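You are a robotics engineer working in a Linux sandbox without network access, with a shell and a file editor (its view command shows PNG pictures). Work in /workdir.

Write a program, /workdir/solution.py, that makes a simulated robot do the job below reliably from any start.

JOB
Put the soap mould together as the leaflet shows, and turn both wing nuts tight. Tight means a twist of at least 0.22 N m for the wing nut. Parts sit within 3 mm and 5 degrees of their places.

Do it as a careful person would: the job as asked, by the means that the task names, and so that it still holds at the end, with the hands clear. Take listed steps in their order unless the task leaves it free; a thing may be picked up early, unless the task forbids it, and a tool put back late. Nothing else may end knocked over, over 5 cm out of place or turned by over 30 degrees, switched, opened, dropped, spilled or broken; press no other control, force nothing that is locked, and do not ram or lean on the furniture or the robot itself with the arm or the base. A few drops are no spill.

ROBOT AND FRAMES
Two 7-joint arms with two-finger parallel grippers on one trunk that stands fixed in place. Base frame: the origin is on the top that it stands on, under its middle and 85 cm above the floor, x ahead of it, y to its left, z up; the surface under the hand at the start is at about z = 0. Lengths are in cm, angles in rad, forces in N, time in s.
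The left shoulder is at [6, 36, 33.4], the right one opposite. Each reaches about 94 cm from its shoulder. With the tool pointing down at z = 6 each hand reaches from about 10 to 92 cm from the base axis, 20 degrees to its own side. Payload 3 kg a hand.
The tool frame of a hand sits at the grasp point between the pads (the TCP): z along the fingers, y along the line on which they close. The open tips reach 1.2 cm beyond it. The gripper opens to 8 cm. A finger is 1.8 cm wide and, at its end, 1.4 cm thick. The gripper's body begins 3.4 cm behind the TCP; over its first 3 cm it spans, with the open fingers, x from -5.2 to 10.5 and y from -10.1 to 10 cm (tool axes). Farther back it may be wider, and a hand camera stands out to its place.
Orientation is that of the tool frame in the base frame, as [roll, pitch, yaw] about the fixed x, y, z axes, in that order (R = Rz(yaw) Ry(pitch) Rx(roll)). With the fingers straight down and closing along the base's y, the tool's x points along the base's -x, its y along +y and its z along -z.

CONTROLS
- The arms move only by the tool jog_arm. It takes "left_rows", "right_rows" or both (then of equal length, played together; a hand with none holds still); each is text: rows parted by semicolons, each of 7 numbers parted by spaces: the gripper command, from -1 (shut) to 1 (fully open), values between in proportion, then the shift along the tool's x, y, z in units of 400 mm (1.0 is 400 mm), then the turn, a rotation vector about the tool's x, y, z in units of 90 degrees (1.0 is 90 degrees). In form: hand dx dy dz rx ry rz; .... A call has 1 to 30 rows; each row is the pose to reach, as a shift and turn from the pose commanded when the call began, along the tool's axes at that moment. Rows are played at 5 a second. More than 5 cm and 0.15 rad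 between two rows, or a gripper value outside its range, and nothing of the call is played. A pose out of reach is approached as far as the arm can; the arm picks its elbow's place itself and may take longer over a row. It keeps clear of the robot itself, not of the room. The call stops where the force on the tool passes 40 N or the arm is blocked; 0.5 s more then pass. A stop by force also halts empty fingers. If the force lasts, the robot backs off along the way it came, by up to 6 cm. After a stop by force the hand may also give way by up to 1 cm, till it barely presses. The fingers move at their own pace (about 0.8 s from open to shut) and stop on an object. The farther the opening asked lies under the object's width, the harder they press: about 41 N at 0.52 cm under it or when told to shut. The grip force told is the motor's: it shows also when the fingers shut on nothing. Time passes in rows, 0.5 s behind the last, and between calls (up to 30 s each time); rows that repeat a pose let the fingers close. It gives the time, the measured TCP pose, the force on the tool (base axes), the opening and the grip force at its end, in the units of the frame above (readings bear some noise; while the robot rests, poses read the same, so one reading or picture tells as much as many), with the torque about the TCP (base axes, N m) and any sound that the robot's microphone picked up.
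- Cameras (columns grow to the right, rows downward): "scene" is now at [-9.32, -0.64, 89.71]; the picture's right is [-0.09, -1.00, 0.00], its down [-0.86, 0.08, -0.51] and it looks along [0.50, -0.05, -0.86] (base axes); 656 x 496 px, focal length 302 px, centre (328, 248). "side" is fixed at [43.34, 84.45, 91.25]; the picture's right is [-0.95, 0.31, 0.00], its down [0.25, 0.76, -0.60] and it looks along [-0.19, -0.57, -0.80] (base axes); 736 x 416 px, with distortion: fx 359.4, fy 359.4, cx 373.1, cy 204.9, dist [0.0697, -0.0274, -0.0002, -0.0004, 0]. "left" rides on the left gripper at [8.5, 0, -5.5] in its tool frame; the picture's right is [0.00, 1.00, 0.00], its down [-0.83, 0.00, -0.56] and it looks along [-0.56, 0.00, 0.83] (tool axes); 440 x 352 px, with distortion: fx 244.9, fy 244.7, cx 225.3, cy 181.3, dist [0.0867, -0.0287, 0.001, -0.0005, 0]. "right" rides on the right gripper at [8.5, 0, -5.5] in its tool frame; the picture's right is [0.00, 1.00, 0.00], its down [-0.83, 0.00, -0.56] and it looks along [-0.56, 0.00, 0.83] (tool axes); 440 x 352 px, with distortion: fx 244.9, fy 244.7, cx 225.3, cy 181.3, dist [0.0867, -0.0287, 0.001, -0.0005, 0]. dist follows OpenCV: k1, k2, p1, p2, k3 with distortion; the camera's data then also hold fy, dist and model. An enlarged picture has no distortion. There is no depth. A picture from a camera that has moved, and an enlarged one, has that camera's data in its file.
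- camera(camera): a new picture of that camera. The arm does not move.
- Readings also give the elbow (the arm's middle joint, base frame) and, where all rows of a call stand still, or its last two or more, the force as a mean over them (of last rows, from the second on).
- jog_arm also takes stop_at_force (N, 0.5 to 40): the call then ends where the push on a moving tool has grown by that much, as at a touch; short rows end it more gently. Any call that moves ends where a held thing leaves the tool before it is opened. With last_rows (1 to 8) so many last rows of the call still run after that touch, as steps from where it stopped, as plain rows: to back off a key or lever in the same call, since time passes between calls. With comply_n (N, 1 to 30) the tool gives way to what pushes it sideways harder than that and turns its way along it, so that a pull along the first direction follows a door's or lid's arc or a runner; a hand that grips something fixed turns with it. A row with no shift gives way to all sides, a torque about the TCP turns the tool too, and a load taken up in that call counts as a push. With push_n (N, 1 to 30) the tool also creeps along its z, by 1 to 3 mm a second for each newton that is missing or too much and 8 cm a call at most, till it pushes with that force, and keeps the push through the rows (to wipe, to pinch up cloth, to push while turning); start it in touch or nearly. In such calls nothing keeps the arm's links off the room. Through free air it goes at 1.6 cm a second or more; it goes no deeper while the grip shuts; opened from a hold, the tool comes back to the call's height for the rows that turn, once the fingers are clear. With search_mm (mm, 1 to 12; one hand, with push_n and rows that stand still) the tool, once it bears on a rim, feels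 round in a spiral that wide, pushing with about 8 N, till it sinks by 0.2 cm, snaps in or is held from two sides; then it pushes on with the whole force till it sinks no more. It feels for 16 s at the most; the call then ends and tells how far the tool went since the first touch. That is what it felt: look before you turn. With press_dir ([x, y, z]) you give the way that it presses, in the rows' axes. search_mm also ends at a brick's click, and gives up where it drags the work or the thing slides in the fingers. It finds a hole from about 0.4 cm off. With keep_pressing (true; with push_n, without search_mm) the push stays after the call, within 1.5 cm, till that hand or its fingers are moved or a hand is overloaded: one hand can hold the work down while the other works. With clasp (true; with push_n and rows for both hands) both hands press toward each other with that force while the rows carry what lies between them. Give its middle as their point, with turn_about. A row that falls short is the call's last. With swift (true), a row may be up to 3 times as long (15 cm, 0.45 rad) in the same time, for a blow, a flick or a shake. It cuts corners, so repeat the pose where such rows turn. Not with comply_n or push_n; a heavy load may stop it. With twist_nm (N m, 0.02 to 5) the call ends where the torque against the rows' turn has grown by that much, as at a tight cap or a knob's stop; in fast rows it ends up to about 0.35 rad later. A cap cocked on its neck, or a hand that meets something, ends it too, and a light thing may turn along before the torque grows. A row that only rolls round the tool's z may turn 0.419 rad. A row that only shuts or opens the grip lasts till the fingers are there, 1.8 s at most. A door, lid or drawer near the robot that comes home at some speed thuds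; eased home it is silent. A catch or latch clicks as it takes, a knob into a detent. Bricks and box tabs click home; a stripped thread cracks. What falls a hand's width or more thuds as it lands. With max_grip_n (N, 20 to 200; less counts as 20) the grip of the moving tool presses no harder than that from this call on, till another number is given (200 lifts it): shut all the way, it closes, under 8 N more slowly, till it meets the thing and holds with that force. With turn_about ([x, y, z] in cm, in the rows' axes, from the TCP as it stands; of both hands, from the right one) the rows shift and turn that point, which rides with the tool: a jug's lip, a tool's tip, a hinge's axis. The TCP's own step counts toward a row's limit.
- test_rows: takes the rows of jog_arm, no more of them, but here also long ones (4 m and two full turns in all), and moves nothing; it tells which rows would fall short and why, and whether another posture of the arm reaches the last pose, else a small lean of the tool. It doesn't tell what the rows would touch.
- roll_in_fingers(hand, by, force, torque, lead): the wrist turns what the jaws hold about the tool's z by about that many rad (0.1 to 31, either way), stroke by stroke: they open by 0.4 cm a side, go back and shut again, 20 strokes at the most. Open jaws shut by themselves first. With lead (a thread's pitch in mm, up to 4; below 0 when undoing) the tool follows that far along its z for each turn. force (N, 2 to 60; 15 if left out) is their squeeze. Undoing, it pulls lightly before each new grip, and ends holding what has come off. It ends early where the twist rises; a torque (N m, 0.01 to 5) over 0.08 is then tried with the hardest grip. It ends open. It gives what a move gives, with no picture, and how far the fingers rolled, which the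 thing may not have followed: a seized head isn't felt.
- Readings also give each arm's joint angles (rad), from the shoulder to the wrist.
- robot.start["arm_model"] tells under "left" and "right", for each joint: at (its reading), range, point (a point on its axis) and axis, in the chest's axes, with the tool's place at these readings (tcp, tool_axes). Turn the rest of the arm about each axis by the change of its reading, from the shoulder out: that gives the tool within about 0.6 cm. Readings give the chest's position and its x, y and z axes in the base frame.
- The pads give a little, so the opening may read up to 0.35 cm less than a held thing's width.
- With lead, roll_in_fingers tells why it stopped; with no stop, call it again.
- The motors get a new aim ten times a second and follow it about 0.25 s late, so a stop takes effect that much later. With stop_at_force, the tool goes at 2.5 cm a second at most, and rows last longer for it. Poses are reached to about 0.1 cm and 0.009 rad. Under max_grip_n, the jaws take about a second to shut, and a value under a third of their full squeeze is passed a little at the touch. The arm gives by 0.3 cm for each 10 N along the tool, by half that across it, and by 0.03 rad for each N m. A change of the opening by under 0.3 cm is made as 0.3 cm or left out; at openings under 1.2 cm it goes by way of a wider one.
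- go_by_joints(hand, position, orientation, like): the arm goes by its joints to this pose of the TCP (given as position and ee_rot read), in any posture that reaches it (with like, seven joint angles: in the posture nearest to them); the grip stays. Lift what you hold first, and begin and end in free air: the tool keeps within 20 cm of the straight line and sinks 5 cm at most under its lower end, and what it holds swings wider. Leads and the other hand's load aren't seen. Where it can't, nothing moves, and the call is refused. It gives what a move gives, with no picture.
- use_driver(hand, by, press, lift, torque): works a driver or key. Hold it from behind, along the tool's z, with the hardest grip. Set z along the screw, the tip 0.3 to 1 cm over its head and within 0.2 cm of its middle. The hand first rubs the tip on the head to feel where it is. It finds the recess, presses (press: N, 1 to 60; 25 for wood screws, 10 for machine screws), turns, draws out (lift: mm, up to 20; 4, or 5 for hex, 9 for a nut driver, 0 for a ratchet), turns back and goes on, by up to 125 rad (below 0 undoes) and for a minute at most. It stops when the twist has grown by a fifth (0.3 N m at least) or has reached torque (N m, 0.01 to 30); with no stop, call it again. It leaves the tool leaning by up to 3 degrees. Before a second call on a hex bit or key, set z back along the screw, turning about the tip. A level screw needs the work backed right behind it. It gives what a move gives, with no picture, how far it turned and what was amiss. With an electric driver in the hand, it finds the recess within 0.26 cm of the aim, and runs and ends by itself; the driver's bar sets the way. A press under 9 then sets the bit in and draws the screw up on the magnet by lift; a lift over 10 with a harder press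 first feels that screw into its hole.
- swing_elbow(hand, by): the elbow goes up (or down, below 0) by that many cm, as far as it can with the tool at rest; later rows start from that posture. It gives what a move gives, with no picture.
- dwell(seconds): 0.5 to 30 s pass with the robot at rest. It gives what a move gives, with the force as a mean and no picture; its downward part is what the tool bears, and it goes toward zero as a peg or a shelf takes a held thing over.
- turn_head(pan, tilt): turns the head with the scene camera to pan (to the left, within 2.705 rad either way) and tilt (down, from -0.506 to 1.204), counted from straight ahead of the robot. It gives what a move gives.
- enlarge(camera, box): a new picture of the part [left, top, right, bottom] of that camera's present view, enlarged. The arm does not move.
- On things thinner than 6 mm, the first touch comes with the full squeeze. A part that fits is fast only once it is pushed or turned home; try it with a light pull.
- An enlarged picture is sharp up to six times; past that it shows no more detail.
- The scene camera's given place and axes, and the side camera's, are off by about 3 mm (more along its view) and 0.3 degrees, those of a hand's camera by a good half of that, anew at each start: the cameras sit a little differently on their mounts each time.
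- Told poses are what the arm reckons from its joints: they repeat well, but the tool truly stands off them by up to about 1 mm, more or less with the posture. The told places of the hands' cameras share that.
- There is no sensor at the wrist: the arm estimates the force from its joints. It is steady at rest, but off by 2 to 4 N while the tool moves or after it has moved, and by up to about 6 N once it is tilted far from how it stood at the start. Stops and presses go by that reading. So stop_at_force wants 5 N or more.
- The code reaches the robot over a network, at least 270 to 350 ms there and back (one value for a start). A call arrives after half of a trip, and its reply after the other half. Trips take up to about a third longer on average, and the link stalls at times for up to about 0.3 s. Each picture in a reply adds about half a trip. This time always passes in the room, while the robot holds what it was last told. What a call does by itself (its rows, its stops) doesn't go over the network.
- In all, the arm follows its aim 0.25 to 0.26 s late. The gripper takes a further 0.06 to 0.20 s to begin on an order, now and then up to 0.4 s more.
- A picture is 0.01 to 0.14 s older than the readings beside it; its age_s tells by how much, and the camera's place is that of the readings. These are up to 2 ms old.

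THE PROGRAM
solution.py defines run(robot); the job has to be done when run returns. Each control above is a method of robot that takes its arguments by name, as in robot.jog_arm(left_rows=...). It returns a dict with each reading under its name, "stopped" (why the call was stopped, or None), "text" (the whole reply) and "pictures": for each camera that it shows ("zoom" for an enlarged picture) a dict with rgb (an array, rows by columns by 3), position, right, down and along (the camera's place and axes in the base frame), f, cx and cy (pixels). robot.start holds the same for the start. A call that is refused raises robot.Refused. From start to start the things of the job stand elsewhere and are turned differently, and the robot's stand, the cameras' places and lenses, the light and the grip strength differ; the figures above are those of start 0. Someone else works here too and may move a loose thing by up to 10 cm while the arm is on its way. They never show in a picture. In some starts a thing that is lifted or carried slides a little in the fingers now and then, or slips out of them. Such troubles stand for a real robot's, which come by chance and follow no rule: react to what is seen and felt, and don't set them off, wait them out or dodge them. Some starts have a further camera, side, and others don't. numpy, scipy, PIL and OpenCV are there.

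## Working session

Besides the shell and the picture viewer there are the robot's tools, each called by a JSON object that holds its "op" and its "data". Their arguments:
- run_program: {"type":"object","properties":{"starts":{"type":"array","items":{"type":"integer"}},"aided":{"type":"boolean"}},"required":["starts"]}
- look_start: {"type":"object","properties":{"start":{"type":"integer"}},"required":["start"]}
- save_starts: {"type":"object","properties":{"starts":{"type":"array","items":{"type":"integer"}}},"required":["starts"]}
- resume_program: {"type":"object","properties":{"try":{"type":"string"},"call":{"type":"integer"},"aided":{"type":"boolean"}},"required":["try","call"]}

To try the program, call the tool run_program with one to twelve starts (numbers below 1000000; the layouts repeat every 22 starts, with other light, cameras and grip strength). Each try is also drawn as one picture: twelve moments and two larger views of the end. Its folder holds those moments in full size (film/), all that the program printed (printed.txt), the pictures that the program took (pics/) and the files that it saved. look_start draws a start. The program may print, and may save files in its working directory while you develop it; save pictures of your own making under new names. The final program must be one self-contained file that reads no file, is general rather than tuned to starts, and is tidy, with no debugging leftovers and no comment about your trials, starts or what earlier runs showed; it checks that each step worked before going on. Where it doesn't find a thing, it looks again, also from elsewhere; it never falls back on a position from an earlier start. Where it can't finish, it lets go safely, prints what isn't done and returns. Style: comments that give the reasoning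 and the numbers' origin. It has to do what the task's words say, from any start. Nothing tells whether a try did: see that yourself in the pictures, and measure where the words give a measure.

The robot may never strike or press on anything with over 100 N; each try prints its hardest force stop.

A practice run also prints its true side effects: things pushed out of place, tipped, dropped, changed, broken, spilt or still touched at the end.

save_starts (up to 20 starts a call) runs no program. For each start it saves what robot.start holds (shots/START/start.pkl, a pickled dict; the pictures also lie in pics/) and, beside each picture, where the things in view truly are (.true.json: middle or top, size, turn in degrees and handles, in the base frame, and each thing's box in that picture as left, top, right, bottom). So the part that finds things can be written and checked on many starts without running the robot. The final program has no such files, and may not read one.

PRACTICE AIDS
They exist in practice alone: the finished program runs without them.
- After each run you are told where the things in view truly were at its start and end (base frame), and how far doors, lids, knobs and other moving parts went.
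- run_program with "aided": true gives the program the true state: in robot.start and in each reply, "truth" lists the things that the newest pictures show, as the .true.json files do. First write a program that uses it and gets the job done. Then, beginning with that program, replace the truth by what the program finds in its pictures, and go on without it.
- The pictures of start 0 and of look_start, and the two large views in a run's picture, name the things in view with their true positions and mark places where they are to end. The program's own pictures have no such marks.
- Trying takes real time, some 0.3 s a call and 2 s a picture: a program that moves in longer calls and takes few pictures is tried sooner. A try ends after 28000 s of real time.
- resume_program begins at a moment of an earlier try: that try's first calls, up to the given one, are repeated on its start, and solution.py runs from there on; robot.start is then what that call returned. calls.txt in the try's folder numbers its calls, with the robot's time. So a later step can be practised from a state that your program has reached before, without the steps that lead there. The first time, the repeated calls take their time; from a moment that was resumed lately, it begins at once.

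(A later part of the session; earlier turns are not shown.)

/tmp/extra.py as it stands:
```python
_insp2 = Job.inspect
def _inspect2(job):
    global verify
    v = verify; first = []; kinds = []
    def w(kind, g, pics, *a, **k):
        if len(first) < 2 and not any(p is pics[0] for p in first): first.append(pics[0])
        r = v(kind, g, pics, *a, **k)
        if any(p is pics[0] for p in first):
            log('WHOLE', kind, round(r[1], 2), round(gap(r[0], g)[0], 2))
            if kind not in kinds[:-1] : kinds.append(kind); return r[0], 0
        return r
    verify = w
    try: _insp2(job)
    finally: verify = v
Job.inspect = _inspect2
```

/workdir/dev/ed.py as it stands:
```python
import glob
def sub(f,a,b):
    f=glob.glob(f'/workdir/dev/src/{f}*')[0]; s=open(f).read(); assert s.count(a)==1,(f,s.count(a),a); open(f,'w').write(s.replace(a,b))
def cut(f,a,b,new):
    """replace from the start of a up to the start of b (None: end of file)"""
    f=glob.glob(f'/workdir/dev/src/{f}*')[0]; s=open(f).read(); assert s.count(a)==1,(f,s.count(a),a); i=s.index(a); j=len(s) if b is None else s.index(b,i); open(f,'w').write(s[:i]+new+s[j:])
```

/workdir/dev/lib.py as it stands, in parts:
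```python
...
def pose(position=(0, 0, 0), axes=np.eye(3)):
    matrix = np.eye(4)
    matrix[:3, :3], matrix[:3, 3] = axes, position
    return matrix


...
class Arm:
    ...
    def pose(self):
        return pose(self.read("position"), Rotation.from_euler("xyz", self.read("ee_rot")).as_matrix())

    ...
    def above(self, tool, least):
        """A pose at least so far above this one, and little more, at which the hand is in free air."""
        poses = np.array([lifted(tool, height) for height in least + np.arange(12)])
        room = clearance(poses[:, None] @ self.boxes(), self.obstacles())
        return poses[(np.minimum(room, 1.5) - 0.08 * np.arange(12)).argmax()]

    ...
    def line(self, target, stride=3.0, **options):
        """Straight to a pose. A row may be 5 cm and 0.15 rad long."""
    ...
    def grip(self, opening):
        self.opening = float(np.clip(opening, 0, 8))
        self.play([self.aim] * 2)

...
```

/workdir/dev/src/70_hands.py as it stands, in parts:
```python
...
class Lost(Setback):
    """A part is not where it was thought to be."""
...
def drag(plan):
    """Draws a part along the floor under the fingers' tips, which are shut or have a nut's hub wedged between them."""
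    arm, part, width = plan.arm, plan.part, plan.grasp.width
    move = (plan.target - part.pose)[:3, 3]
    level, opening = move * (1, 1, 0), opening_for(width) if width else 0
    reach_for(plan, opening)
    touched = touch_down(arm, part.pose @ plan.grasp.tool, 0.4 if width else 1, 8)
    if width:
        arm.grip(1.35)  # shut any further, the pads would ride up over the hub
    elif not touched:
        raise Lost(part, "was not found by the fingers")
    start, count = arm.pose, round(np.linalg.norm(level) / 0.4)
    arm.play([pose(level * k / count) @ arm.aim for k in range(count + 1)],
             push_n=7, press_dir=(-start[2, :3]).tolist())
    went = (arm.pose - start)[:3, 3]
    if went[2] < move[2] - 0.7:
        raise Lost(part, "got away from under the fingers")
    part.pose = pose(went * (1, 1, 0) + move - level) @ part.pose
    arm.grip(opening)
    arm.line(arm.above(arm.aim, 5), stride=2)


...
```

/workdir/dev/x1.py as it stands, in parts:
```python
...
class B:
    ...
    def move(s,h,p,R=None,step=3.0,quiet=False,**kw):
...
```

View /tmp/a.png

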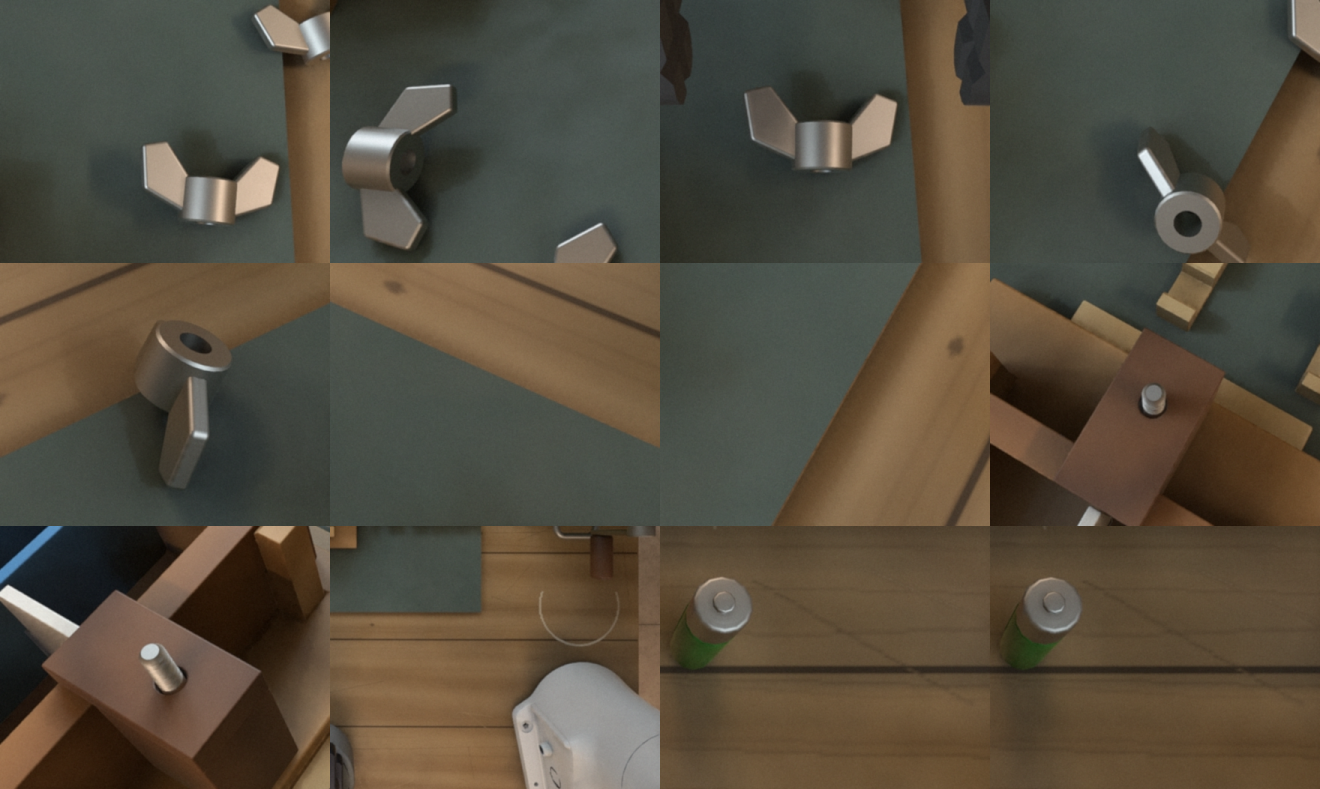

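```bash
cd /workdir && cat > /tmp/edit.py <<'E'
from ed import *
sub('70','''    went = (arm.pose - start)[:3, 3]
    if went[2] < move[2] - 0.7:
        raise Lost(part, "got away from under the fingers")
    part.pose = pose(went * (1, 1, 0) + move - level) @ part.pose
    arm.grip(opening)
    arm.line(arm.above(arm.aim, 5), stride=2)
''','''    part.pose = pose((arm.pose - start)[:3, 3] * (1, 1, 0) + move - level) @ part.pose
    arm.grip(opening)
    arm.line(arm.above(arm.aim, 5), stride=2)
''')
E
cat dev/trace.py | head -80; cat dev/mk.py
```

```text
# ---------------- dev only ----------------
import pickle as _pk, time as _tm, traceback as _tb, base64 as _b64
np.set_printoptions(suppress=True, precision=2, linewidth=200)
_LOG = []; _TAPE = []; _STATES = {}; _N = [0]; _D = [0]; _TRUTH = [None]; _T = [0]; _JOB = [None]
RESUMES = []
def log(*a):
    _LOG.append(f"{_N[0]:4d} {_T[0]:6.1f} " + "  " * _D[0] + " ".join(str(x) for x in a))
class _Rec:
    def __init__(s, r): s._r = r; s.start = r.start; s.Refused = r.Refused
    def __getattr__(s, name):
        def call(**k):
            try: rep = getattr(s._r, name)(**k)
            except s.Refused as e:
                log('REFUSED', name, e); _TAPE.append((name, k, str(e))); raise
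            _N[0] += 1; _T[0] = rep.get('t', _T[0])
            if rep.get('truth'): _TRUTH[0] = rep['truth']
            c = dict(rep)
            if c.get('pictures'): c['pictures'] = {n: dict(p, rgb=cv2.imencode('.png', np.ascontiguousarray(p['rgb']))[1]) for n, p in c['pictures'].items()}
            _TAPE.append((name, k, c))
            if name not in ('enlarge', 'camera', 'test_rows'):
                side = k.get('hand') or ('left' if 'left_rows' in k else 'right')
                o = {a: (np.round(b, 2).tolist() if not isinstance(b, str) else b) for a, b in k.items() if a not in ('left_rows', 'right_rows', 'hand', 'position', 'orientation', 'like')}
                extra = [l for l in rep['text'].split('\n') if any(w in l.lower() for w in ('sound', 'microphone', 'felt', 'sank', 'search'))]
                log('.', name[:3], side[0], np.array(rep[side + '_position']), 'F', np.array(rep[side + '_wrist_force']), 'M', np.array(rep[side + '_torque']), 'w', rep[side + '_gripper_width'], o or '', (rep['stopped'] or '')[:90].replace('the force on the tool changed by as much as was asked','TOUCH'), extra or '')
            return rep
        return call
def _p(T):
    J = _JOB[0]
    if J is not None and J.bench.frame is not None: T = inv(J.bench.frame) @ T
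    return f"{T[:3,3]} r{Rotation.from_matrix(T[:3,:3]).as_euler('xyz',degrees=True).round(1)}"
def _wrap(name, before=None, after=None, owner=None):
    f = getattr(owner, name) if owner else globals()[name]
    def g(*a, **k):
        if before: log(name, before(*a, **k))
        _D[0] += bool(before); t0 = _tm.process_time()
        try: r = f(*a, **k)
        finally: _D[0] -= bool(before)
        if after: log(name, '->', after(r, *a, **k), f'{_tm.process_time()-t0:.1f}s')
        return r
    setattr(owner, name, g) if owner else globals().__setitem__(name, g)
def _tl(T): return round(np.arctan2(T[2, 0], -T[2, 2]) / DEG)
def _plan(p, *a, **k):
    if p is None: return 'NONE'
    return f"{p.arm.side} {p.part.kind} c{p.cost:.1f} at{p.grasp.tool[:3,3]} w{p.grasp.width:.2f} tilt {_tl(p.part.pose@p.grasp.tool)}->{_tl(p.target@p.grasp.tool)} from {_p(p.part.pose)} to {_p(p.target)}"
def _state(job):
    return _pk.dumps(dict(frame=job.bench.frame, parts=[{k: v for k, v in p.__dict__.items() if k != 'shape'} for p in job.bench.parts],
        arms={a.side: dict(mount=a.mount, wood=a.wood, aim=a.aim, opening=a.opening) for a in job.arms}))
def _restore(job, s):
    s = _pk.loads(s); job.bench.frame = s['frame']; job.bench.parts = []
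    for d in s['parts']:
        p = Part(d['kind'], d['pose']); p.__dict__.update(d); job.bench.parts.append(p)
    for a in job.arms: a.__dict__.update(s['arms'][a.side])
def _mark(job, *a):
    if not any(arm.held for arm in job.arms): _STATES[_N[0]] = _state(job)
    return 'STATE ' + ' '.join(x if isinstance(x, str) else getattr(x, 'kind', None) or str(x[:3, 3]) for x in a)
_FITS = []; _PICS = {}; _KEEP = []; _SEATS = {}
def _conv(x):
    if isinstance(x, Picture):
        if not hasattr(x, 'no'): x.no = len(_PICS); _PICS[x.no] = cv2.imencode('.jpg', x.rgb.round().astype(np.uint8), [cv2.IMWRITE_JPEG_QUALITY, 98, cv2.IMWRITE_JPEG_SAMPLING_FACTOR, cv2.IMWRITE_JPEG_SAMPLING_FACTOR_444])[1]
        return dict(PIC=x.no, v={k: (v if k != 'fingers' else [f for _, f in v]) for k, v in x.__dict__.items() if k != 'rgb'})
    if isinstance(x, Shape):
        return dict(SHAPE=([n for n in SHAPES if SHAPES[n] is x] + [n for n, v in globals().items() if v is x] + [_SEATS.get(id(x))])[0])
    if isinstance(x, Bench): return dict(BENCH=(x.frame, x.stand, [{k: v for k, v in p.__dict__.items() if k != 'shape'} for p in x.parts]))
    if isinstance(x, (list, tuple)): return [_conv(y) for y in x]
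    return x
def _record(name):
    f = globals()[name]
    def g(*a, **k):
        c = _conv(a) if not _Q[0] else None
        r = f(*a, **k)
        if c is not None: _FITS.append((_N[0], name, c, {n: _conv(v) for n, v in k.items()}, _conv(r), _TRUTH[0]))
        return r
    globals()[name] = g
_assembly = assembly
def assembly(seats):
    s = _assembly(seats); _SEATS[id(s)] = seats; return s
#HOOKS
_run = run
"""mk.py [run_folder call]... [extra.py]: builds solution.py with the trace (and states to resume from)"""
import sys,glob,pickle,base64
src=''.join(open(f).read() for f in sorted(glob.glob('/workdir/dev/src/*.py')))
open('/workdir/dev/lib.py','w').write(src)
tr=open('/workdir/dev/trace.py').read().replace('#HOOKS',open('/workdir/dev/hooks.py').read())
a=sys.argv[1:]; out=[]
if len(a)%2: tr=tr.replace('_run = run',open(a.pop()).read()+'\n_run = run')
for run,n in zip(a[::2],map(int,a[1::2])):
    d=pickle.load(open(f'/workdir/runs/{run}/tape.pkl','rb')); k=d['resume'][0] if d['resume'] else 0; t=0
    for name,_,r in d['tape'][1:]:
        if k>=n: break
        if isinstance(r,dict): k+=1; t=r.get('t',t)
    out.append((n,base64.b64encode(d['states'][n]),t))
if out: tr=tr.replace('RESUMES = []',f'RESUMES = {out!r}')
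open('/workdir/solution.py','w').write(src+tr)
```

```bash
cd /workdir && cat > /tmp/edit.py <<'E'
from ed import *
sub('70','''    went = (arm.pose - start)[:3, 3]
    if went[2] < move[2] - 0.7:
        raise Lost(part, "got away from under the fingers")
    part.pose = pose(went * (1, 1, 0) + move - level) @ part.pose
    arm.grip(opening)
    arm.line(arm.above(arm.aim, 5), stride=2)
''','''    went = (arm.pose - start)[:3, 3]
    arm.grip(opening)
    arm.line(arm.above(arm.aim, 5), stride=2)
    if went[2] < move[2] - 0.7 and not width:
        raise Lost(part, "got away from under the fingers")
    part.pose = pose(went * (1, 1, 0) + move - level) @ part.pose
''')
E
PYTHONPATH=dev python /tmp/edit.py && python dev/mk.py && sed -n '80,140p' dev/trace.py; cat dev/hooks.py; grep -h "limit at" runs/0[34]*/log.txt | cut -c1-200 | wc -l; grep "limit at" runs/0[34]*/log.txt | sed 's/runs.//; s/log.txt//; s/  */ /g; s/stopped in//; s/the force on the tool passed its//' | cut -c1-200
```

```text
_run = run
def run(robot):
    _TAPE.append(('start', {}, robot.start))
    init = Job.__init__; RESUME = min(RESUMES, key=lambda r: abs(r[2] - robot.start.get('t', 0))) if RESUMES and robot.start.get('t', 1) > 0.5 else None
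    if RESUME:
        robot.start['pictures'] = {c: robot.camera(camera=c)['pictures'][c] for c in ('left', 'right')}
        RESUME = (RESUME[0] + 2,) + RESUME[1:]
    def _init(job, r):
        init(job, r); _JOB[0] = job
        if RESUME:
            _N[0] = RESUME[0]; _restore(job, _b64.b64decode(RESUME[1])); job.survey = lambda: None
    Job.__init__ = _init
    try: _run(_Rec(robot))
    except Exception: log(_tb.format_exc()); print(_tb.format_exc()[-600:])
    finally:
        open('log.txt', 'w').write('\n'.join(_LOG) + '\n')
        _pk.dump(dict(tape=_TAPE, states=_STATES, fits=_FITS, pics=_PICS, resume=RESUME), open('tape.pkl', 'wb'))
        print('calls', _N[0], 't', _T[0], 'cpu', round(_tm.process_time()), 'MB', __import__('resource').getrusage(0).ru_maxrss // 1024)
_Q = [0]
def _quiet(name):
    f = globals()[name]
    def g(*a, **k):
        _Q[0] += 1
        try: return f(*a, **k)
        finally: _Q[0] -= 1
    globals()[name] = g
_quiet('recognise'); _quiet('verify'); _quiet('sightings')
for _n in ('recognise', 'sightings', 'verify', 'fit_pose'): _record(_n)
_wrap('recognise', lambda kind, pics, point, b: f"{kind} {point}", lambda r, *a: f"{r[1]:.2f} {_p(r[0])}")
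_wrap('sightings', lambda kind, *a, **k: kind, lambda r, *a, **k: [(w[:3, 3].round(1).tolist(), round(float(s), 2)) for w, s in r[:5]])
_wrap('take', _plan)
for _n in ('put_in', 'set_down'): _wrap(_n, lambda arm, t: _p(t))
_wrap('hand_over', lambda a, b: _plan(a) + ' => ' + _plan(b))
_wrap('check_seat', lambda *a: '', lambda r, arm, part, t: 'ok')
_wrap('tighten', lambda arms, nut: _mark(_JOB[0], nut))
_wrap('spin', None, lambda r, arm, angle, *a, **k: f"{angle/DEG:.0f}: roll {arm.roll/DEG:.0f} {str(r)[:70]}" if k or r else '#')
_wrap('calibrate', lambda arm, *a: arm.side, lambda r, arm, *a: f"{arm.bench.frame[:3,3]} {yaw_of(arm.bench.frame)/DEG:.2f} {step_of(arm.mount)*[1,1,1,57,57,57]}")
_wrap('put_back', lambda arm: '')
_wrap('lower', None, lambda r, *a, **k: f"{r:.2f}")
_wrap('look_at_hold', None, lambda r, arm, *a, **k: f"{step_of(arm.grasp.tool @ arm.hold)*[1,1,1,57,57,57]}")
_wrap('fit_pose', None, lambda r, shape, guess, *a, **k: f"{([n for n in SHAPES if SHAPES[n] is shape]+['MOULD'])[0]} {r[1]:.2f} {_p(r[0])} moved {step_of(inv(guess)@r[0])*[1,1,1,57,57,57]}" if not _Q[0] else '#')
_wrap('fit_next', _mark, None, Job)
_wrap('recover', lambda j, s: f"SETBACK {s}", None, Job)
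_log0 = log
def log(*a):
    if not any((isinstance(x, str) and x == '#') for x in a): _log0(*a)
_wrap('route', None, lambda r, *a, **k: '#' if r else 'NONE', Arm)
_insp = Job.inspect
def _inspect(job):
    global verify
    v = verify; out = []
    def w(kind, g, *a, **k):
        r = v(kind, g, *a, **k); out.append(f"{kind[:5]} {r[1]:.2f}/{gap(r[0], g)[0]:.2f}"); return r
    verify = w
    try: _insp(job)
    finally: verify = v; log('INSPECT', ' '.join(out))
Job.inspect = _inspect
_wrap('drag', _plan)
for _n in ('plan_detour', 'plan_drag'): _wrap(_n, None, lambda r, *a: 'NONE' if r is None else f'c{r.cost:.1f}')
_print = print
def print(*a):
    if not str(a[0]).startswith('Setback'): _print(*a)
13
030_start0/: 536 1080.6 . jog r [16.26 -5.7 2.41] F [-1.5 0.8 -0.3] M [ 0.05 -0.08 0.08] w 4.85 {'stop_at_force': 8}  row 7 (right hand):  limit at 40 N (the reading 
031_start1/: 357 691.6 . jog l [ 43.22 -18.47 3.64] F [1.3 0.7 1.7] M [-0.08 0.19 0.05] w 0.99 {'push_n': 7, 'press_dir': [-0.0, 0.0, 1.0]}  row 5 (left hand):  limit at 40 N (the readings 
031_start5/: 337 693.3 . jog r [29.75 18.15 3.66] F [-0.3 0.7 0.8] M [-0.03 0.02 0.07] w 0.0 {'push_n': 7, 'press_dir': [-0.01, 0.0, 1.0]}  row 5 (right hand):  limit at 40 N (the reading 
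032_start7/: 150 288.3 . jog r [36.89 -3.98 6.75] F [-0.2 -1.3 1.9] M [0.08 0.01 0.04] w 0.33 {'push_n': 10, 'search_mm': 3, 'press_dir': [-0.0, -0.0, 1.0]}  row 2 (right hand):  limit at 40 N (the re
033_start42/: 385 702.5 . jog l [ 13.96 -16.51 2.24] F [-1.1 -0.1 0.4] M [ 0.24 -0.12 0.28] w 1.22  row 1 (left hand):  limit at 40 N (the readings 
034_start45/: 390 722.4 . jog l [ 43.1 -21.67 3.73] F [ 0.5 0.1 -0.6] M [-0.24 0.24 0.14] w 0.03 {'push_n': 7, 'press_dir': [0.0, -0.0, 1.0]}  row 12 (left hand):  limit at 40 N (the reading 
034_start61/: 496 997.9 . jog l [ 14.65 -18.15 3.56] F [ 0.4 -0.9 0.8] M [-0.14 0.02 -0.11] w 0.0 {'push_n': 7, 'press_dir': [0.25, 0.0, 0.97]}  row 2 (left hand):  limit at 40 N (the readings 
036_start84/: 281 494.0 . jog l [36.54 -8.1 7.8 ] F [0.6 0.2 0.6] M [-0.15 0.15 -0.06] w 2.58 {'stop_at_force': 8}  row 20 (left hand):  limit at 40 N (the reading 
036_start86/: 400 773.1 . jog l [ 14.05 -16.39 2.17] F [-2.2 1.9 4.3] M [ 0.01 -0.4 -0.1 ] w 1.28  row 2 (left hand):  limit at 41 N (the readings 
038_start89/: 633 1291.1 . jog l [ 42.78 -24.06 2.12] F [0.4 2.1 1.5] M [0.02 0.22 0.05] w 0.91 {'push_n': 7, 'press_dir': [-0.0, -0.0, 1.0]}  row 16 (left hand):  limit at 40 N (the reading 
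038_start89/: 904 1866.8 . jog l [ 42.63 -24.64 2.15] F [-0.7 1. 1.9] M [ 0.11 0.22 -0.07] w 0.91 {'push_n': 7, 'press_dir': [0.0, -0.0, 1.0]}  row 16 (left hand):  limit at 40 N (the reading 
039_start61/: 54 107.3 . jog l [18.46 -8.26 2.49] F [ 1.1 0.3 -1.5] M [-0.13 0.2 0.08] w 1.12 {'stop_at_force': 10}  row 5 (left hand):  limit at 40 N (the readings 
040_start105/: 270 486.4 . jog l [18.83 -7.41 2.47] F [-1.2 -0.9 3.9] M [-0.17 0.05 0.22] w 1.17  row 1 (left hand):  limit at 47 N (the readings 
```

```bash
cd /workdir && cat > /tmp/edit.py <<'E'
from ed import *
sub('70','''move[2] - 0.7 and not width:''','''move[2] - 0.7:''')
E
PYTHONPATH=dev python /tmp/edit.py && python dev/mk.py
```

```text
(no output)
```

{"op": "run_program", "data": {"starts": [136,137,138,141]}}

```text
start 136: the program ran to its end; ended at 1030 s after 550 calls; force stops 0; side effects: none; picture: runs/042_start136/film.png
truly, at the start (base frame, cm): mould side middle [28.3, 28.8, 3.7], turned 0.0 degrees; mould side middle [28.3, 21.0, 3.7], turned 0.0 degrees; long divider middle [28.3, 24.9, 3.7], turned 0.0 degrees; mould end middle [30.3, -13.7, 3.4], turned 0.0 degrees; mould end middle [30.3, -17.0, 3.4], turned 0.0 degrees; cross divider middle [30.3, -19.9, 3.4], turned 0.0 degrees; cross divider middle [30.3, -22.6, 3.4], turned 0.0 degrees; cross divider middle [30.3, -25.3, 3.4], turned 0.0 degrees; clamp block middle [18.1, 13.2, 3.6], turned -90.0 degrees; clamp block middle [18.4, -24.6, 3.6], turned -92.0 degrees; wing nut middle [16.2, -15.3, 1.7], turned 177.0 degrees; wing nut middle [17.6, -7.1, 1.7], turned -102.0 degrees; sprayer pump handle middle [58.0, 7.0, 24.1], slid to 0.0 (shut 0.0, open 9.0); stain spray trigger middle [45.3,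 20.3, 18.3], turned to -0.0 degrees (shut 0.0, open 18.0); sprayer trigger button middle [58.0, 1.2, 21.0], slid to -0.0 (shut 0.0, open 0.4); stain spray middle [48.5, 20.8, 11.8], turned -170.0 degrees
truly, at the end (base frame, cm): mould side middle [25.9, 3.1, 4.6], turned 89.0 degrees; mould side middle [37.5, 3.0, 4.6], turned -91.0 degrees; long divider middle [31.7, 3.1, 4.6], turned -90.0 degrees; mould end middle [31.8, 11.9, 4.9], turned 179.0 degrees; mould end middle [31.6, -5.7, 4.9], turned -1.0 degrees; cross divider middle [31.6, 3.1, 4.9], turned -1.0 degrees; cross divider middle [31.7, 7.3, 4.9], turned 180.0 degrees; cross divider middle [31.7, -1.1, 4.9], turned 179.0 degrees; clamp block middle [31.8, 13.9, 5.4], turned 90.0 degrees; clamp block middle [31.6, -7.7, 5.4], turned -91.0 degrees; wing nut middle [31.8, 14.6, 9.1], turned -180.0 degrees; wing nut middle [31.6, -8.2, 9.1], turned -84.0 degrees; detergent pump middle [59.0, 78.0, 22.9], slid to -0.0 (shut 0.0, open 1.3); softener pump middle [59.0, 64.0, 22.9], slid to -0.0 (shut 0.0, open 1.3); water pitcher middle [23.6, 79.0, 8.5], turned -125.0 degrees; hand-crank washer lid middle [47.8, 105.0, 24.0], turned to -0.0 degrees (shut 0.0, open 100.0)
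truly, parts that move: sprayer pump handle slides from 0 (shut) to 90 (open) mm: 0 at the start, 0 to 0 on the way, 0 at the end; stain spray trigger turns from 0 (shut) to 18 (open) degrees: -0 at the start, -0 to -0 on the way, -0 at the end; sprayer trigger button slides from 0 (shut) to 4 (open) mm: -0 at the start, -0 to -0 on the way, -0 at the end; grater drum turns from 0 (shut) to 360 (open) degrees: 0 at the start, 0 to 0 on the way, 0 at the end; shutter crank turns from 0 (shut) to 360 (open) degrees: 0 at the start, 0 to 0 on the way, 0 at the end; soap flaker crank turns from 0 (shut) to 360 (open) degrees: 0 at the start, 0 to 0 on the way, 0 at the end; flake drawer slides from 0 (shut) to 80 (open) mm: 0 at the start, 0 to 0 on the way, 0 at the end; softener pump slides from 0 (shut) to 13 (open) mm: -0 at the start, -0 to -0 on the way, -0 at the end
The mould is together and both wing nuts are tight.
calls 549 t 1030.2 cpu 75 MB 298

start 137: the program ran to its end; ended at 1059 s after 557 calls; force stops 1, the hardest at 40 N; side effects: none; picture: runs/042_start137/film.png
truly, at the start (base frame, cm): mould side middle [33.3, 23.8, 3.7], turned 0.0 degrees; mould side middle [33.3, 16.0, 3.7], turned 0.0 degrees; long divider middle [33.3, 19.9, 3.7], turned 0.0 degrees; mould end middle [35.3, -18.7, 3.4], turned 0.0 degrees; mould end middle [35.3, -22.0, 3.4], turned 0.0 degrees; cross divider middle [35.3, -24.9, 3.4], turned 0.0 degrees; cross divider middle [35.3, -27.6, 3.4], turned 0.0 degrees; cross divider middle [35.3, -30.3, 3.4], turned 0.0 degrees; clamp block middle [23.1, 8.2, 3.6], turned -90.0 degrees; clamp block middle [23.1, 0.2, 3.6], turned -90.0 degrees; wing nut middle [19.0, -25.4, 0.8], turned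 171.0 degrees; wing nut middle [23.9, -10.0, 1.7], turned -8.0 degrees; sprayer pump handle middle [63.0, 2.0, 24.1], slid to 0.0 (shut 0.0, open 9.0); sprayer vent button middle [66.4, 2.0, 19.0], slid to -0.0 (shut 0.0, open 0.4); sprayer trigger button middle [63.0, -3.8, 21.0], slid to -0.0 (shut 0.0, open 0.4); stain spray trigger middle [50.3, 15.3, 18.3], turned to -0.0 degrees (shut 0.0, open 18.0)
truly, at the end (base frame, cm): mould side middle [30.8, -1.9, 4.6], turned 90.0 degrees; mould side middle [42.5, -1.9, 4.6], turned -90.0 degrees; long divider middle [36.7, -1.9, 4.6], turned -90.0 degrees; mould end middle [36.8, 6.9, 4.9], turned 0.0 degrees; mould end middle [36.6, -10.7, 4.9], turned 0.0 degrees; cross divider middle [36.7, -1.9, 4.9], turned -1.0 degrees; cross divider middle [36.7, 2.3, 4.9], turned 0.0 degrees; cross divider middle [36.6, -6.1, 4.9], turned 179.0 degrees; clamp block middle [36.7, 8.8, 5.4], turned 89.0 degrees; clamp block middle [36.6, -12.6, 5.4], turned -91.0 degrees; wing nut middle [36.6, -13.2, 9.1], turned -117.0 degrees; wing nut middle [36.8, 9.6, 9.1], turned -107.0 degrees; water pitcher middle [28.6, 74.0, 8.5], turned -125.0 degrees; hand-crank washer lid middle [52.8, 100.0, 24.0], turned to -0.0 degrees (shut 0.0, open 100.0); detergent pump middle [64.0, 73.0, 22.9], slid to -0.0 (shut 0.0, open 1.3); softener pump middle [64.0, 59.0, 22.9], slid to -0.0 (shut 0.0, open 1.3)
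truly, parts that move: sprayer pump handle slides from 0 (shut) to 90 (open) mm: 0 at the start, 0 to 0 on the way, 0 at the end; sprayer vent button slides from 0 (shut) to 4 (open) mm: -0 at the start, -0 to -0 on the way, -0 at the end; sprayer trigger button slides from 0 (shut) to 4 (open) mm: -0 at the start, -0 to -0 on the way, -0 at the end; stain spray trigger turns from 0 (shut) to 18 (open) degrees: -0 at the start, -0 to -0 on the way, -0 at the end; shutter crank turns from 0 (shut) to 360 (open) degrees: 0 at the start, 0 to 0 on the way, 0 at the end; soap flaker crank turns from 0 (shut) to 360 (open) degrees: 0 at the start, 0 to 0 on the way, 0 at the end; grater drum turns from 0 (shut) to 360 (open) degrees: 0 at the start, 0 to 0 on the way, 0 at the end; softener pump slides from 0 (shut) to 13 (open) mm: -0 at the start, -0 to -0 on the way, -0 at the end
The mould is together and both wing nuts are tight.
calls 555 t 1059.2 cpu 98 MB 299

start 138: the program ran to its end; ended at 1132 s after 593 calls; force stops 0; side effects: none; picture: runs/042_start138/film.png
truly, at the start (base frame, cm): mould side middle [33.3, 33.8, 3.7], turned 0.0 degrees; mould side middle [33.3, 26.0, 3.7], turned 0.0 degrees; long divider middle [33.3, 29.9, 3.7], turned 0.0 degrees; mould end middle [35.3, -8.7, 3.4], turned 0.0 degrees; mould end middle [35.3, -12.0, 3.4], turned 0.0 degrees; cross divider middle [35.3, -14.9, 3.4], turned 0.0 degrees; cross divider middle [35.3, -17.6, 3.4], turned 0.0 degrees; cross divider middle [35.3, -20.3, 3.4], turned 0.0 degrees; clamp block middle [23.1, 18.2, 3.6], turned -90.0 degrees; clamp block middle [16.2, -14.3, 1.3], turned 53.0 degrees; wing nut middle [18.9, -10.4, 0.8], turned 20.0 degrees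; wing nut middle [24.9, 0.6, 1.7], turned -166.0 degrees; stain spray trigger middle [50.3, 25.3, 18.3], turned to -0.0 degrees (shut 0.0, open 18.0); grater drum middle [38.0, -33.0, 13.5], turned to 0.0 degrees (shut 0.0, open 360.0); shutter crank middle [70.1, -18.0, 38.4], turned to 0.0 degrees (shut 0.0, open 360.0); sprayer pump handle middle [63.0, 12.0, 24.1], slid to 0.0 (shut 0.0, open 9.0)
truly, at the end (base frame, cm): mould side middle [30.8, 8.2, 4.6], turned 90.0 degrees; mould side middle [42.4, 8.1, 4.6], turned -90.0 degrees; long divider middle [36.6, 8.1, 4.6], turned -90.0 degrees; mould end middle [36.6, 17.0, 4.9], turned 0.0 degrees; mould end middle [36.5, -0.7, 4.9], turned 0.0 degrees; cross divider middle [36.6, 8.2, 4.9], turned 0.0 degrees; cross divider middle [36.6, 12.4, 4.9], turned 180.0 degrees; cross divider middle [36.6, 3.9, 4.9], turned 180.0 degrees; clamp block middle [36.6, 18.9, 5.4], turned 90.0 degrees; clamp block middle [36.6, -2.6, 5.4], turned -90.0 degrees; wing nut middle [36.6, -3.2, 9.1], turned 65.0 degrees; wing nut middle [36.7, 19.6, 9.1], turned 8.0 degrees; water pitcher middle [28.6, 84.0, 8.5], turned -125.0 degrees; softener pump middle [64.0, 69.0, 22.9], slid to -0.0 (shut 0.0, open 1.3); detergent pump middle [64.0, 83.0, 22.9], slid to -0.0 (shut 0.0, open 1.3); soap mould leaflet middle [47.4, 57.8, 13.3], turned -90.0 degrees
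truly, parts that move: stain spray trigger turns from 0 (shut) to 18 (open) degrees: -0 at the start, -0 to -0 on the way, -0 at the end; grater drum turns from 0 (shut) to 360 (open) degrees: 0 at the start, 0 to 0 on the way, 0 at the end; shutter crank turns from 0 (shut) to 360 (open) degrees: 0 at the start, 0 to 0 on the way, 0 at the end; sprayer pump handle slides from 0 (shut) to 90 (open) mm: 0 at the start, 0 to 0 on the way, 0 at the end; sprayer vent button slides from 0 (shut) to 4 (open) mm: -0 at the start, -0 to -0 on the way, -0 at the end; sprayer trigger button slides from 0 (shut) to 4 (open) mm: -0 at the start, -0 to -0 on the way, -0 at the end; soap flaker crank turns from 0 (shut) to 360 (open) degrees: 0 at the start, 0 to 0 on the way, 0 at the end; flake drawer slides from 0 (shut) to 80 (open) mm: 0 at the start, 0 to 0 on the way, 0 at the end
The mould is together and both wing nuts are tight.
calls 590 t 1131.9 cpu 104 MB 298

start 141: the program ran to its end; ended at 1034 s after 549 calls; force stops 0; side effects: none; picture: runs/042_start141/film.png
truly, at the start (base frame, cm): mould side middle [33.3, 23.8, 3.7], turned 0.0 degrees; mould side middle [33.3, 16.0, 3.7], turned 0.0 degrees; long divider middle [33.3, 19.9, 3.7], turned 0.0 degrees; mould end middle [29.6, -18.6, 3.3], turned 179.0 degrees; mould end middle [35.3, -22.0, 3.4], turned 0.0 degrees; cross divider middle [35.3, -24.9, 3.4], turned 0.0 degrees; cross divider middle [35.3, -27.6, 3.4], turned 0.0 degrees; cross divider middle [35.3, -30.3, 3.4], turned 0.0 degrees; clamp block middle [23.1, 8.2, 3.6], turned -90.0 degrees; clamp block middle [23.1, 0.2, 3.6], turned -90.0 degrees; wing nut middle [19.3, -14.3, 1.0], turned 84.0 degrees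; wing nut middle [21.5, -29.5, 1.7], turned -59.0 degrees; sprayer pump handle middle [63.0, 2.0, 24.1], slid to 0.0 (shut 0.0, open 9.0); stain spray trigger middle [50.3, 15.3, 18.3], turned to -0.0 degrees (shut 0.0, open 18.0); sprayer trigger button middle [63.0, -3.8, 21.0], slid to -0.0 (shut 0.0, open 0.4); grater drum middle [38.0, -43.0, 13.5], turned to 0.0 degrees (shut 0.0, open 360.0)
truly, at the end (base frame, cm): mould side middle [30.9, -1.8, 4.6], turned 89.0 degrees; mould side middle [42.5, -1.9, 4.6], turned -91.0 degrees; long divider middle [36.7, -1.9, 4.6], turned -91.0 degrees; mould end middle [36.8, 7.0, 4.9], turned -1.0 degrees; mould end middle [36.6, -10.7, 4.9], turned -1.0 degrees; cross divider middle [36.7, -1.9, 4.9], turned -1.0 degrees; cross divider middle [36.8, 2.3, 4.9], turned -1.0 degrees; cross divider middle [36.6, -6.1, 4.9], turned 179.0 degrees; clamp block middle [36.9, 8.9, 5.4], turned 89.0 degrees; clamp block middle [36.6, -12.7, 5.4], turned -91.0 degrees; wing nut middle [36.8, 9.6, 9.1], turned -80.0 degrees; wing nut middle [36.6, -13.2, 9.1], turned -114.0 degrees; water pitcher middle [28.6, 74.0, 8.5], turned -125.0 degrees; hand-crank washer lid middle [52.8, 100.0, 24.0], turned to -0.0 degrees (shut 0.0, open 100.0); detergent pump middle [64.0, 73.0, 22.9], slid to -0.0 (shut 0.0, open 1.3); softener pump middle [64.0, 59.0, 22.9], slid to -0.0 (shut 0.0, open 1.3)
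truly, parts that move: sprayer pump handle slides from 0 (shut) to 90 (open) mm: 0 at the start, 0 to 0 on the way, 0 at the end; stain spray trigger turns from 0 (shut) to 18 (open) degrees: -0 at the start, -0 to -0 on the way, -0 at the end; sprayer trigger button slides from 0 (shut) to 4 (open) mm: -0 at the start, -0 to -0 on the way, -0 at the end; grater drum turns from 0 (shut) to 360 (open) degrees: 0 at the start, 0 to 0 on the way, 0 at the end; shutter crank turns from 0 (shut) to 360 (open) degrees: 0 at the start, 0 to 0 on the way, 0 at the end; soap flaker crank turns from 0 (shut) to 360 (open) degrees: 0 at the start, 0 to 0 on the way, 0 at the end; flake drawer slides from 0 (shut) to 80 (open) mm: 0 at the start, 0 to 0 on the way, 0 at the end; softener pump slides from 0 (shut) to 13 (open) mm: -0 at the start, -0 to -0 on the way, -0 at the end
The mould is together and both wing nuts are tight.
calls 548 t 1033.9 cpu 96 MB 296
```

```bash
cd /workdir && for s in 136 137 138 141; do echo == $s; P="SETBACK|take .*nut|drag [lr]|limit at" dev/lg 042_start$s; done; grep -B7 -A2 "limit at" runs/042_start137/log.txt | cut -c1-200
```

```text
== 136
 279 467.8 take left nut c13.6 at[0.18 0.62 1.77] w4.05 tilt -20->40 from [-15.45 -19.53 1.74] r[ 90. -16. 178.] to [-12.74 -20.55 1.34] r[ 29. -7.9 -16. ]
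 300 531.8 take left nut c3.1 at[0. 0.32 2.01] w4.10 tilt 10->10 from [-12.81 -20.7 0.94] r[ -0. -0. 172.8] to [ 0. 11.45 8.7 ] r[ 0. 0. 60.]
 404 737.5 take left nut c17.6 at[-0. 1.05 0.73] w1.46 tilt 16->-16 from [-13.22 -10.73 1.74] r[ 90. 16. -101.8] to [-13.52 -21.9 1.74] r[ 90. -16. 150.1]
 429 793.5 take left nut c11.1 at[0.21 0.73 1.98] w4.05 tilt 40->-30 from [-13.63 -21.98 1.74] r[ 90. -16. 152.2] to [-12.65 -21. 1.21] r[ 19.3 -5.4 -74.9]
 450 839.2 take left nut c1.0 at[0. 0. 1.95] w4.10 tilt 0->0 from [-12.16 -21.05 0.94] r[ -0. -0. 109.4] to [ 0. -11.45 8.7 ] r[ 0. 0. 150.]
== 137
 269 451.0 take left nut c15.7 at[-0.36 0.99 0.73] w1.46 tilt 4->4 from [-12.53 -7.05 1.74] r[90. 16. -7.7] to [-13.52 -21.9 1.74] r[ 90. 16. 149.9]
 289 509.6 take left nut c11.2 at[-0.21 0.73 1.98] w4.05 tilt 40->-30 from [-13.89 -21.79 1.74] r[ 90. 16. 151.5] to [-12.65 -21. 1.21] r[ 19.3 5.4 -105.2]
 311 561.8 take left nut c1.0 at[0. 0. 1.95] w4.10 tilt 0->0 from [-12.59 -20.98 0.94] r[ 0. 0. -106.3] to [ 0. 11.45 8.7 ] r[ 0. 0. -60.]
 404 745.7 drag left nut c-8.9 at[-0.42 1.46 0.61] w2.00 tilt -10->-10 from [-17.94 -24.56 0.84] r[ 90. 16. 171.4] to [-20.94 -19.36 0.84] r[ 90. 16. 171.4]
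 410 766.1 . jog l [ 18.95 -25.66 2.6 ] F [-0.1 -1.2 -0.7] M [ 0.17 -0.05 -0.04] w 2.79 {'stop_at_force': 8} stopped in row 6 (left hand): the force on the tool passed its limit at 40 N (the
 418 780.2 drag left nut c-9.6 at[0.42 1.46 0.61] w2.00 tilt -10->-10 from [-20.83 -19.69 0.84] r[ 90. -16. 165.3] to [-22.32 -17.09 0.84] r[ 90. -16. 165.3]
 429 811.5 recover SETBACK the nut got away from under the fingers
 434 817.6 take left nut c12.2 at[-0.21 0.73 1.78] w4.05 tilt 30->-30 from [-22.92 -20.92 0.84] r[ 90. 16. 143.7] to [-12.48 -21. 1.34] r[ 29. 7.9 -104. ]
 456 863.1 take left nut c0.3 at[0. 0. 1.95] w4.10 tilt 0->0 from [-12.44 -21.01 0.94] r[ 0. 0. -107.3] to [ 0. -11.45 8.7 ] r[ 0. 0. -60.]
== 138
 312 543.4 take left nut c16.6 at[0.36 0.99 0.73] w1.46 tilt 4->4 from [-11.54 -8.52 1.71] r[ 90. -16. -167.] to [-13. -19.96 1.71] r[ 90. -16. -0.1]
 332 600.9 take left nut c11.5 at[0.21 0.73 1.78] w4.05 tilt -30->40 from [-13.36 -19.99 1.71] r[ 90. -16. 0.5] to [-12.82 -26.69 1.18] r[ 19.3 -5.4 -15. ]
 344 644.2 recover SETBACK the left arm was stopped on its way: stopped (left hand): the held thing left the tool; the commanded pose is now the measured one
 350 653.1 take left nut c1.8 at[0. 0. 1.95] w4.10 tilt 0->0 from [-13.72 -21.98 0.91] r[ 0. 0. 18.2] to [ 0. 11.45 8.7 ] r[ 0. 0. 60.]
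 449 850.0 take left nut c16.3 at[0.25 1.43 0.73] w1.46 tilt 6->6 from [-18.23 -17.81 0.81] r[ 90. -16. 18.4] to [-13. -19.96 1.71] r[ 90. -16. -0.1]
 470 890.2 take left nut c10.3 at[0.21 0.73 1.78] w4.05 tilt -30->40 from [-12.83 -20.02 1.71] r[ 90. -16. 1.8] to [-10.35 -21. 1.18] r[ 19.3 -5.4 105. ]
 491 937.9 take left nut c0.6 at[0. 0. 1.95] w4.10 tilt 0->0 from [-10.29 -20.94 0.91] r[ 0. 0. 105.9] to [ 0. -11.45 8.7 ] r[ 0. 0. 120.]
== 141
 273 462.7 take left nut c16.6 at[-0. 1.45 0.73] w1.46 tilt -1->-16 from [-18.46 -12.62 0.8 ] r[79.8 -0.8 84. ] to [-13.51 -21.9 1.72] r[ 90. -16. 150.2]
 294 529.5 take left nut c11.2 at[0.21 0.73 1.98] w4.05 tilt 40->-30 from [-13.46 -22.05 1.72] r[ 90. -16. 150.] to [-12.65 -21. 1.19] r[ 19.3 -5.4 -74.7]
 316 583.1 take left nut c1.0 at[0. 0. 1.95] w4.10 tilt 0->0 from [-12.75 -21.06 0.92] r[ -0. 0. -71.2] to [-0. 11.45 8.7 ] r[ 0. 0. -30.]
 410 765.0 take left nut c17.8 at[-0.15 0.54 1.21] w4.05 tilt 0->0 from [-14.24 -27.51 1.72] r[ 90. 16. -59.4] to [-13. -13.97 1.72] r[90. 16. 0.2]
 429 801.4 take left nut c10.6 at[-0.21 0.73 1.98] w4.05 tilt 40->-30 from [-13.18 -13.96 1.72] r[90. 16. 2.7] to [-12.65 -21. 1.19] r[ 19.3 5.4 -104.9]
 449 842.7 take left nut c0.3 at[0. 0. 1.95] w4.10 tilt 0->0 from [-12.7 -20.95 0.92] r[ -0. 0. -108.6] to [ -0. -11.45 8.7 ] r[ 0. 0. -60.]
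 404  745.7   plan_drag -> c-8.9 4.0s
 404  745.7   drag left wing nut c-8.9 at[-0.42  1.46  0.61] w2.00 tilt -10->-10 from [-17.94 -24.56   0.84] r[ 90.   16.  171.4] to [-20.94 -19.36   0.84] r[ 90.   16.  171.4]
 405  758.3     . jog l [36.63  9.83 13.18] F [ 0.   0.1 -1. ] M [ 0.01 -0.1  -0.1 ] w 2.79   
 406  760.6     . go_ l [ 18.86 -25.76   7.3 ] F [-0.6 -1.3 -0.5] M [0.21 0.01 0.03] w 2.79   
 407  760.6     fit_pose -> wing nut 0.67 [-17.88 -24.45   0.83] r[ 89.8  16.4 171.9] moved [-0.04 -0.02  0.12 -0.29  0.48 -0.36] 0.0s
 408  762.4     . jog l [ 18.91 -25.63   4.8 ] F [ 0.  -1.2  0.2] M [0.26 0.17 0.05] w 2.79   
 409  764.3     . jog l [ 18.91 -25.69   2.91] F [-1.5 -1.1  0.4] M [ 0.27 -0.15 -0.09] w 2.79 {'stop_at_force': 8}  
 410  766.1     . jog l [ 18.95 -25.66   2.6 ] F [-0.1 -1.2 -0.7] M [ 0.17 -0.05 -0.04] w 2.79 {'stop_at_force': 8} stopped in row 6 (left hand): the force on the tool passed its limit at 40 N (the re
 411  767.6     . jog l [ 18.95 -25.67   2.68] F [-0.3 -1.9  0.8] M [ 0.17 -0.07 -0.04] w 1.39   
 412  771.6     . jog l [ 16.02 -20.55   2.4 ] F [ 1.2 -0.6  7. ] M [ 0.01 -0.01 -0.06] w 1.39 {'push_n': 7, 'press_dir': [0.17, -0.01, 0.99]}  
```

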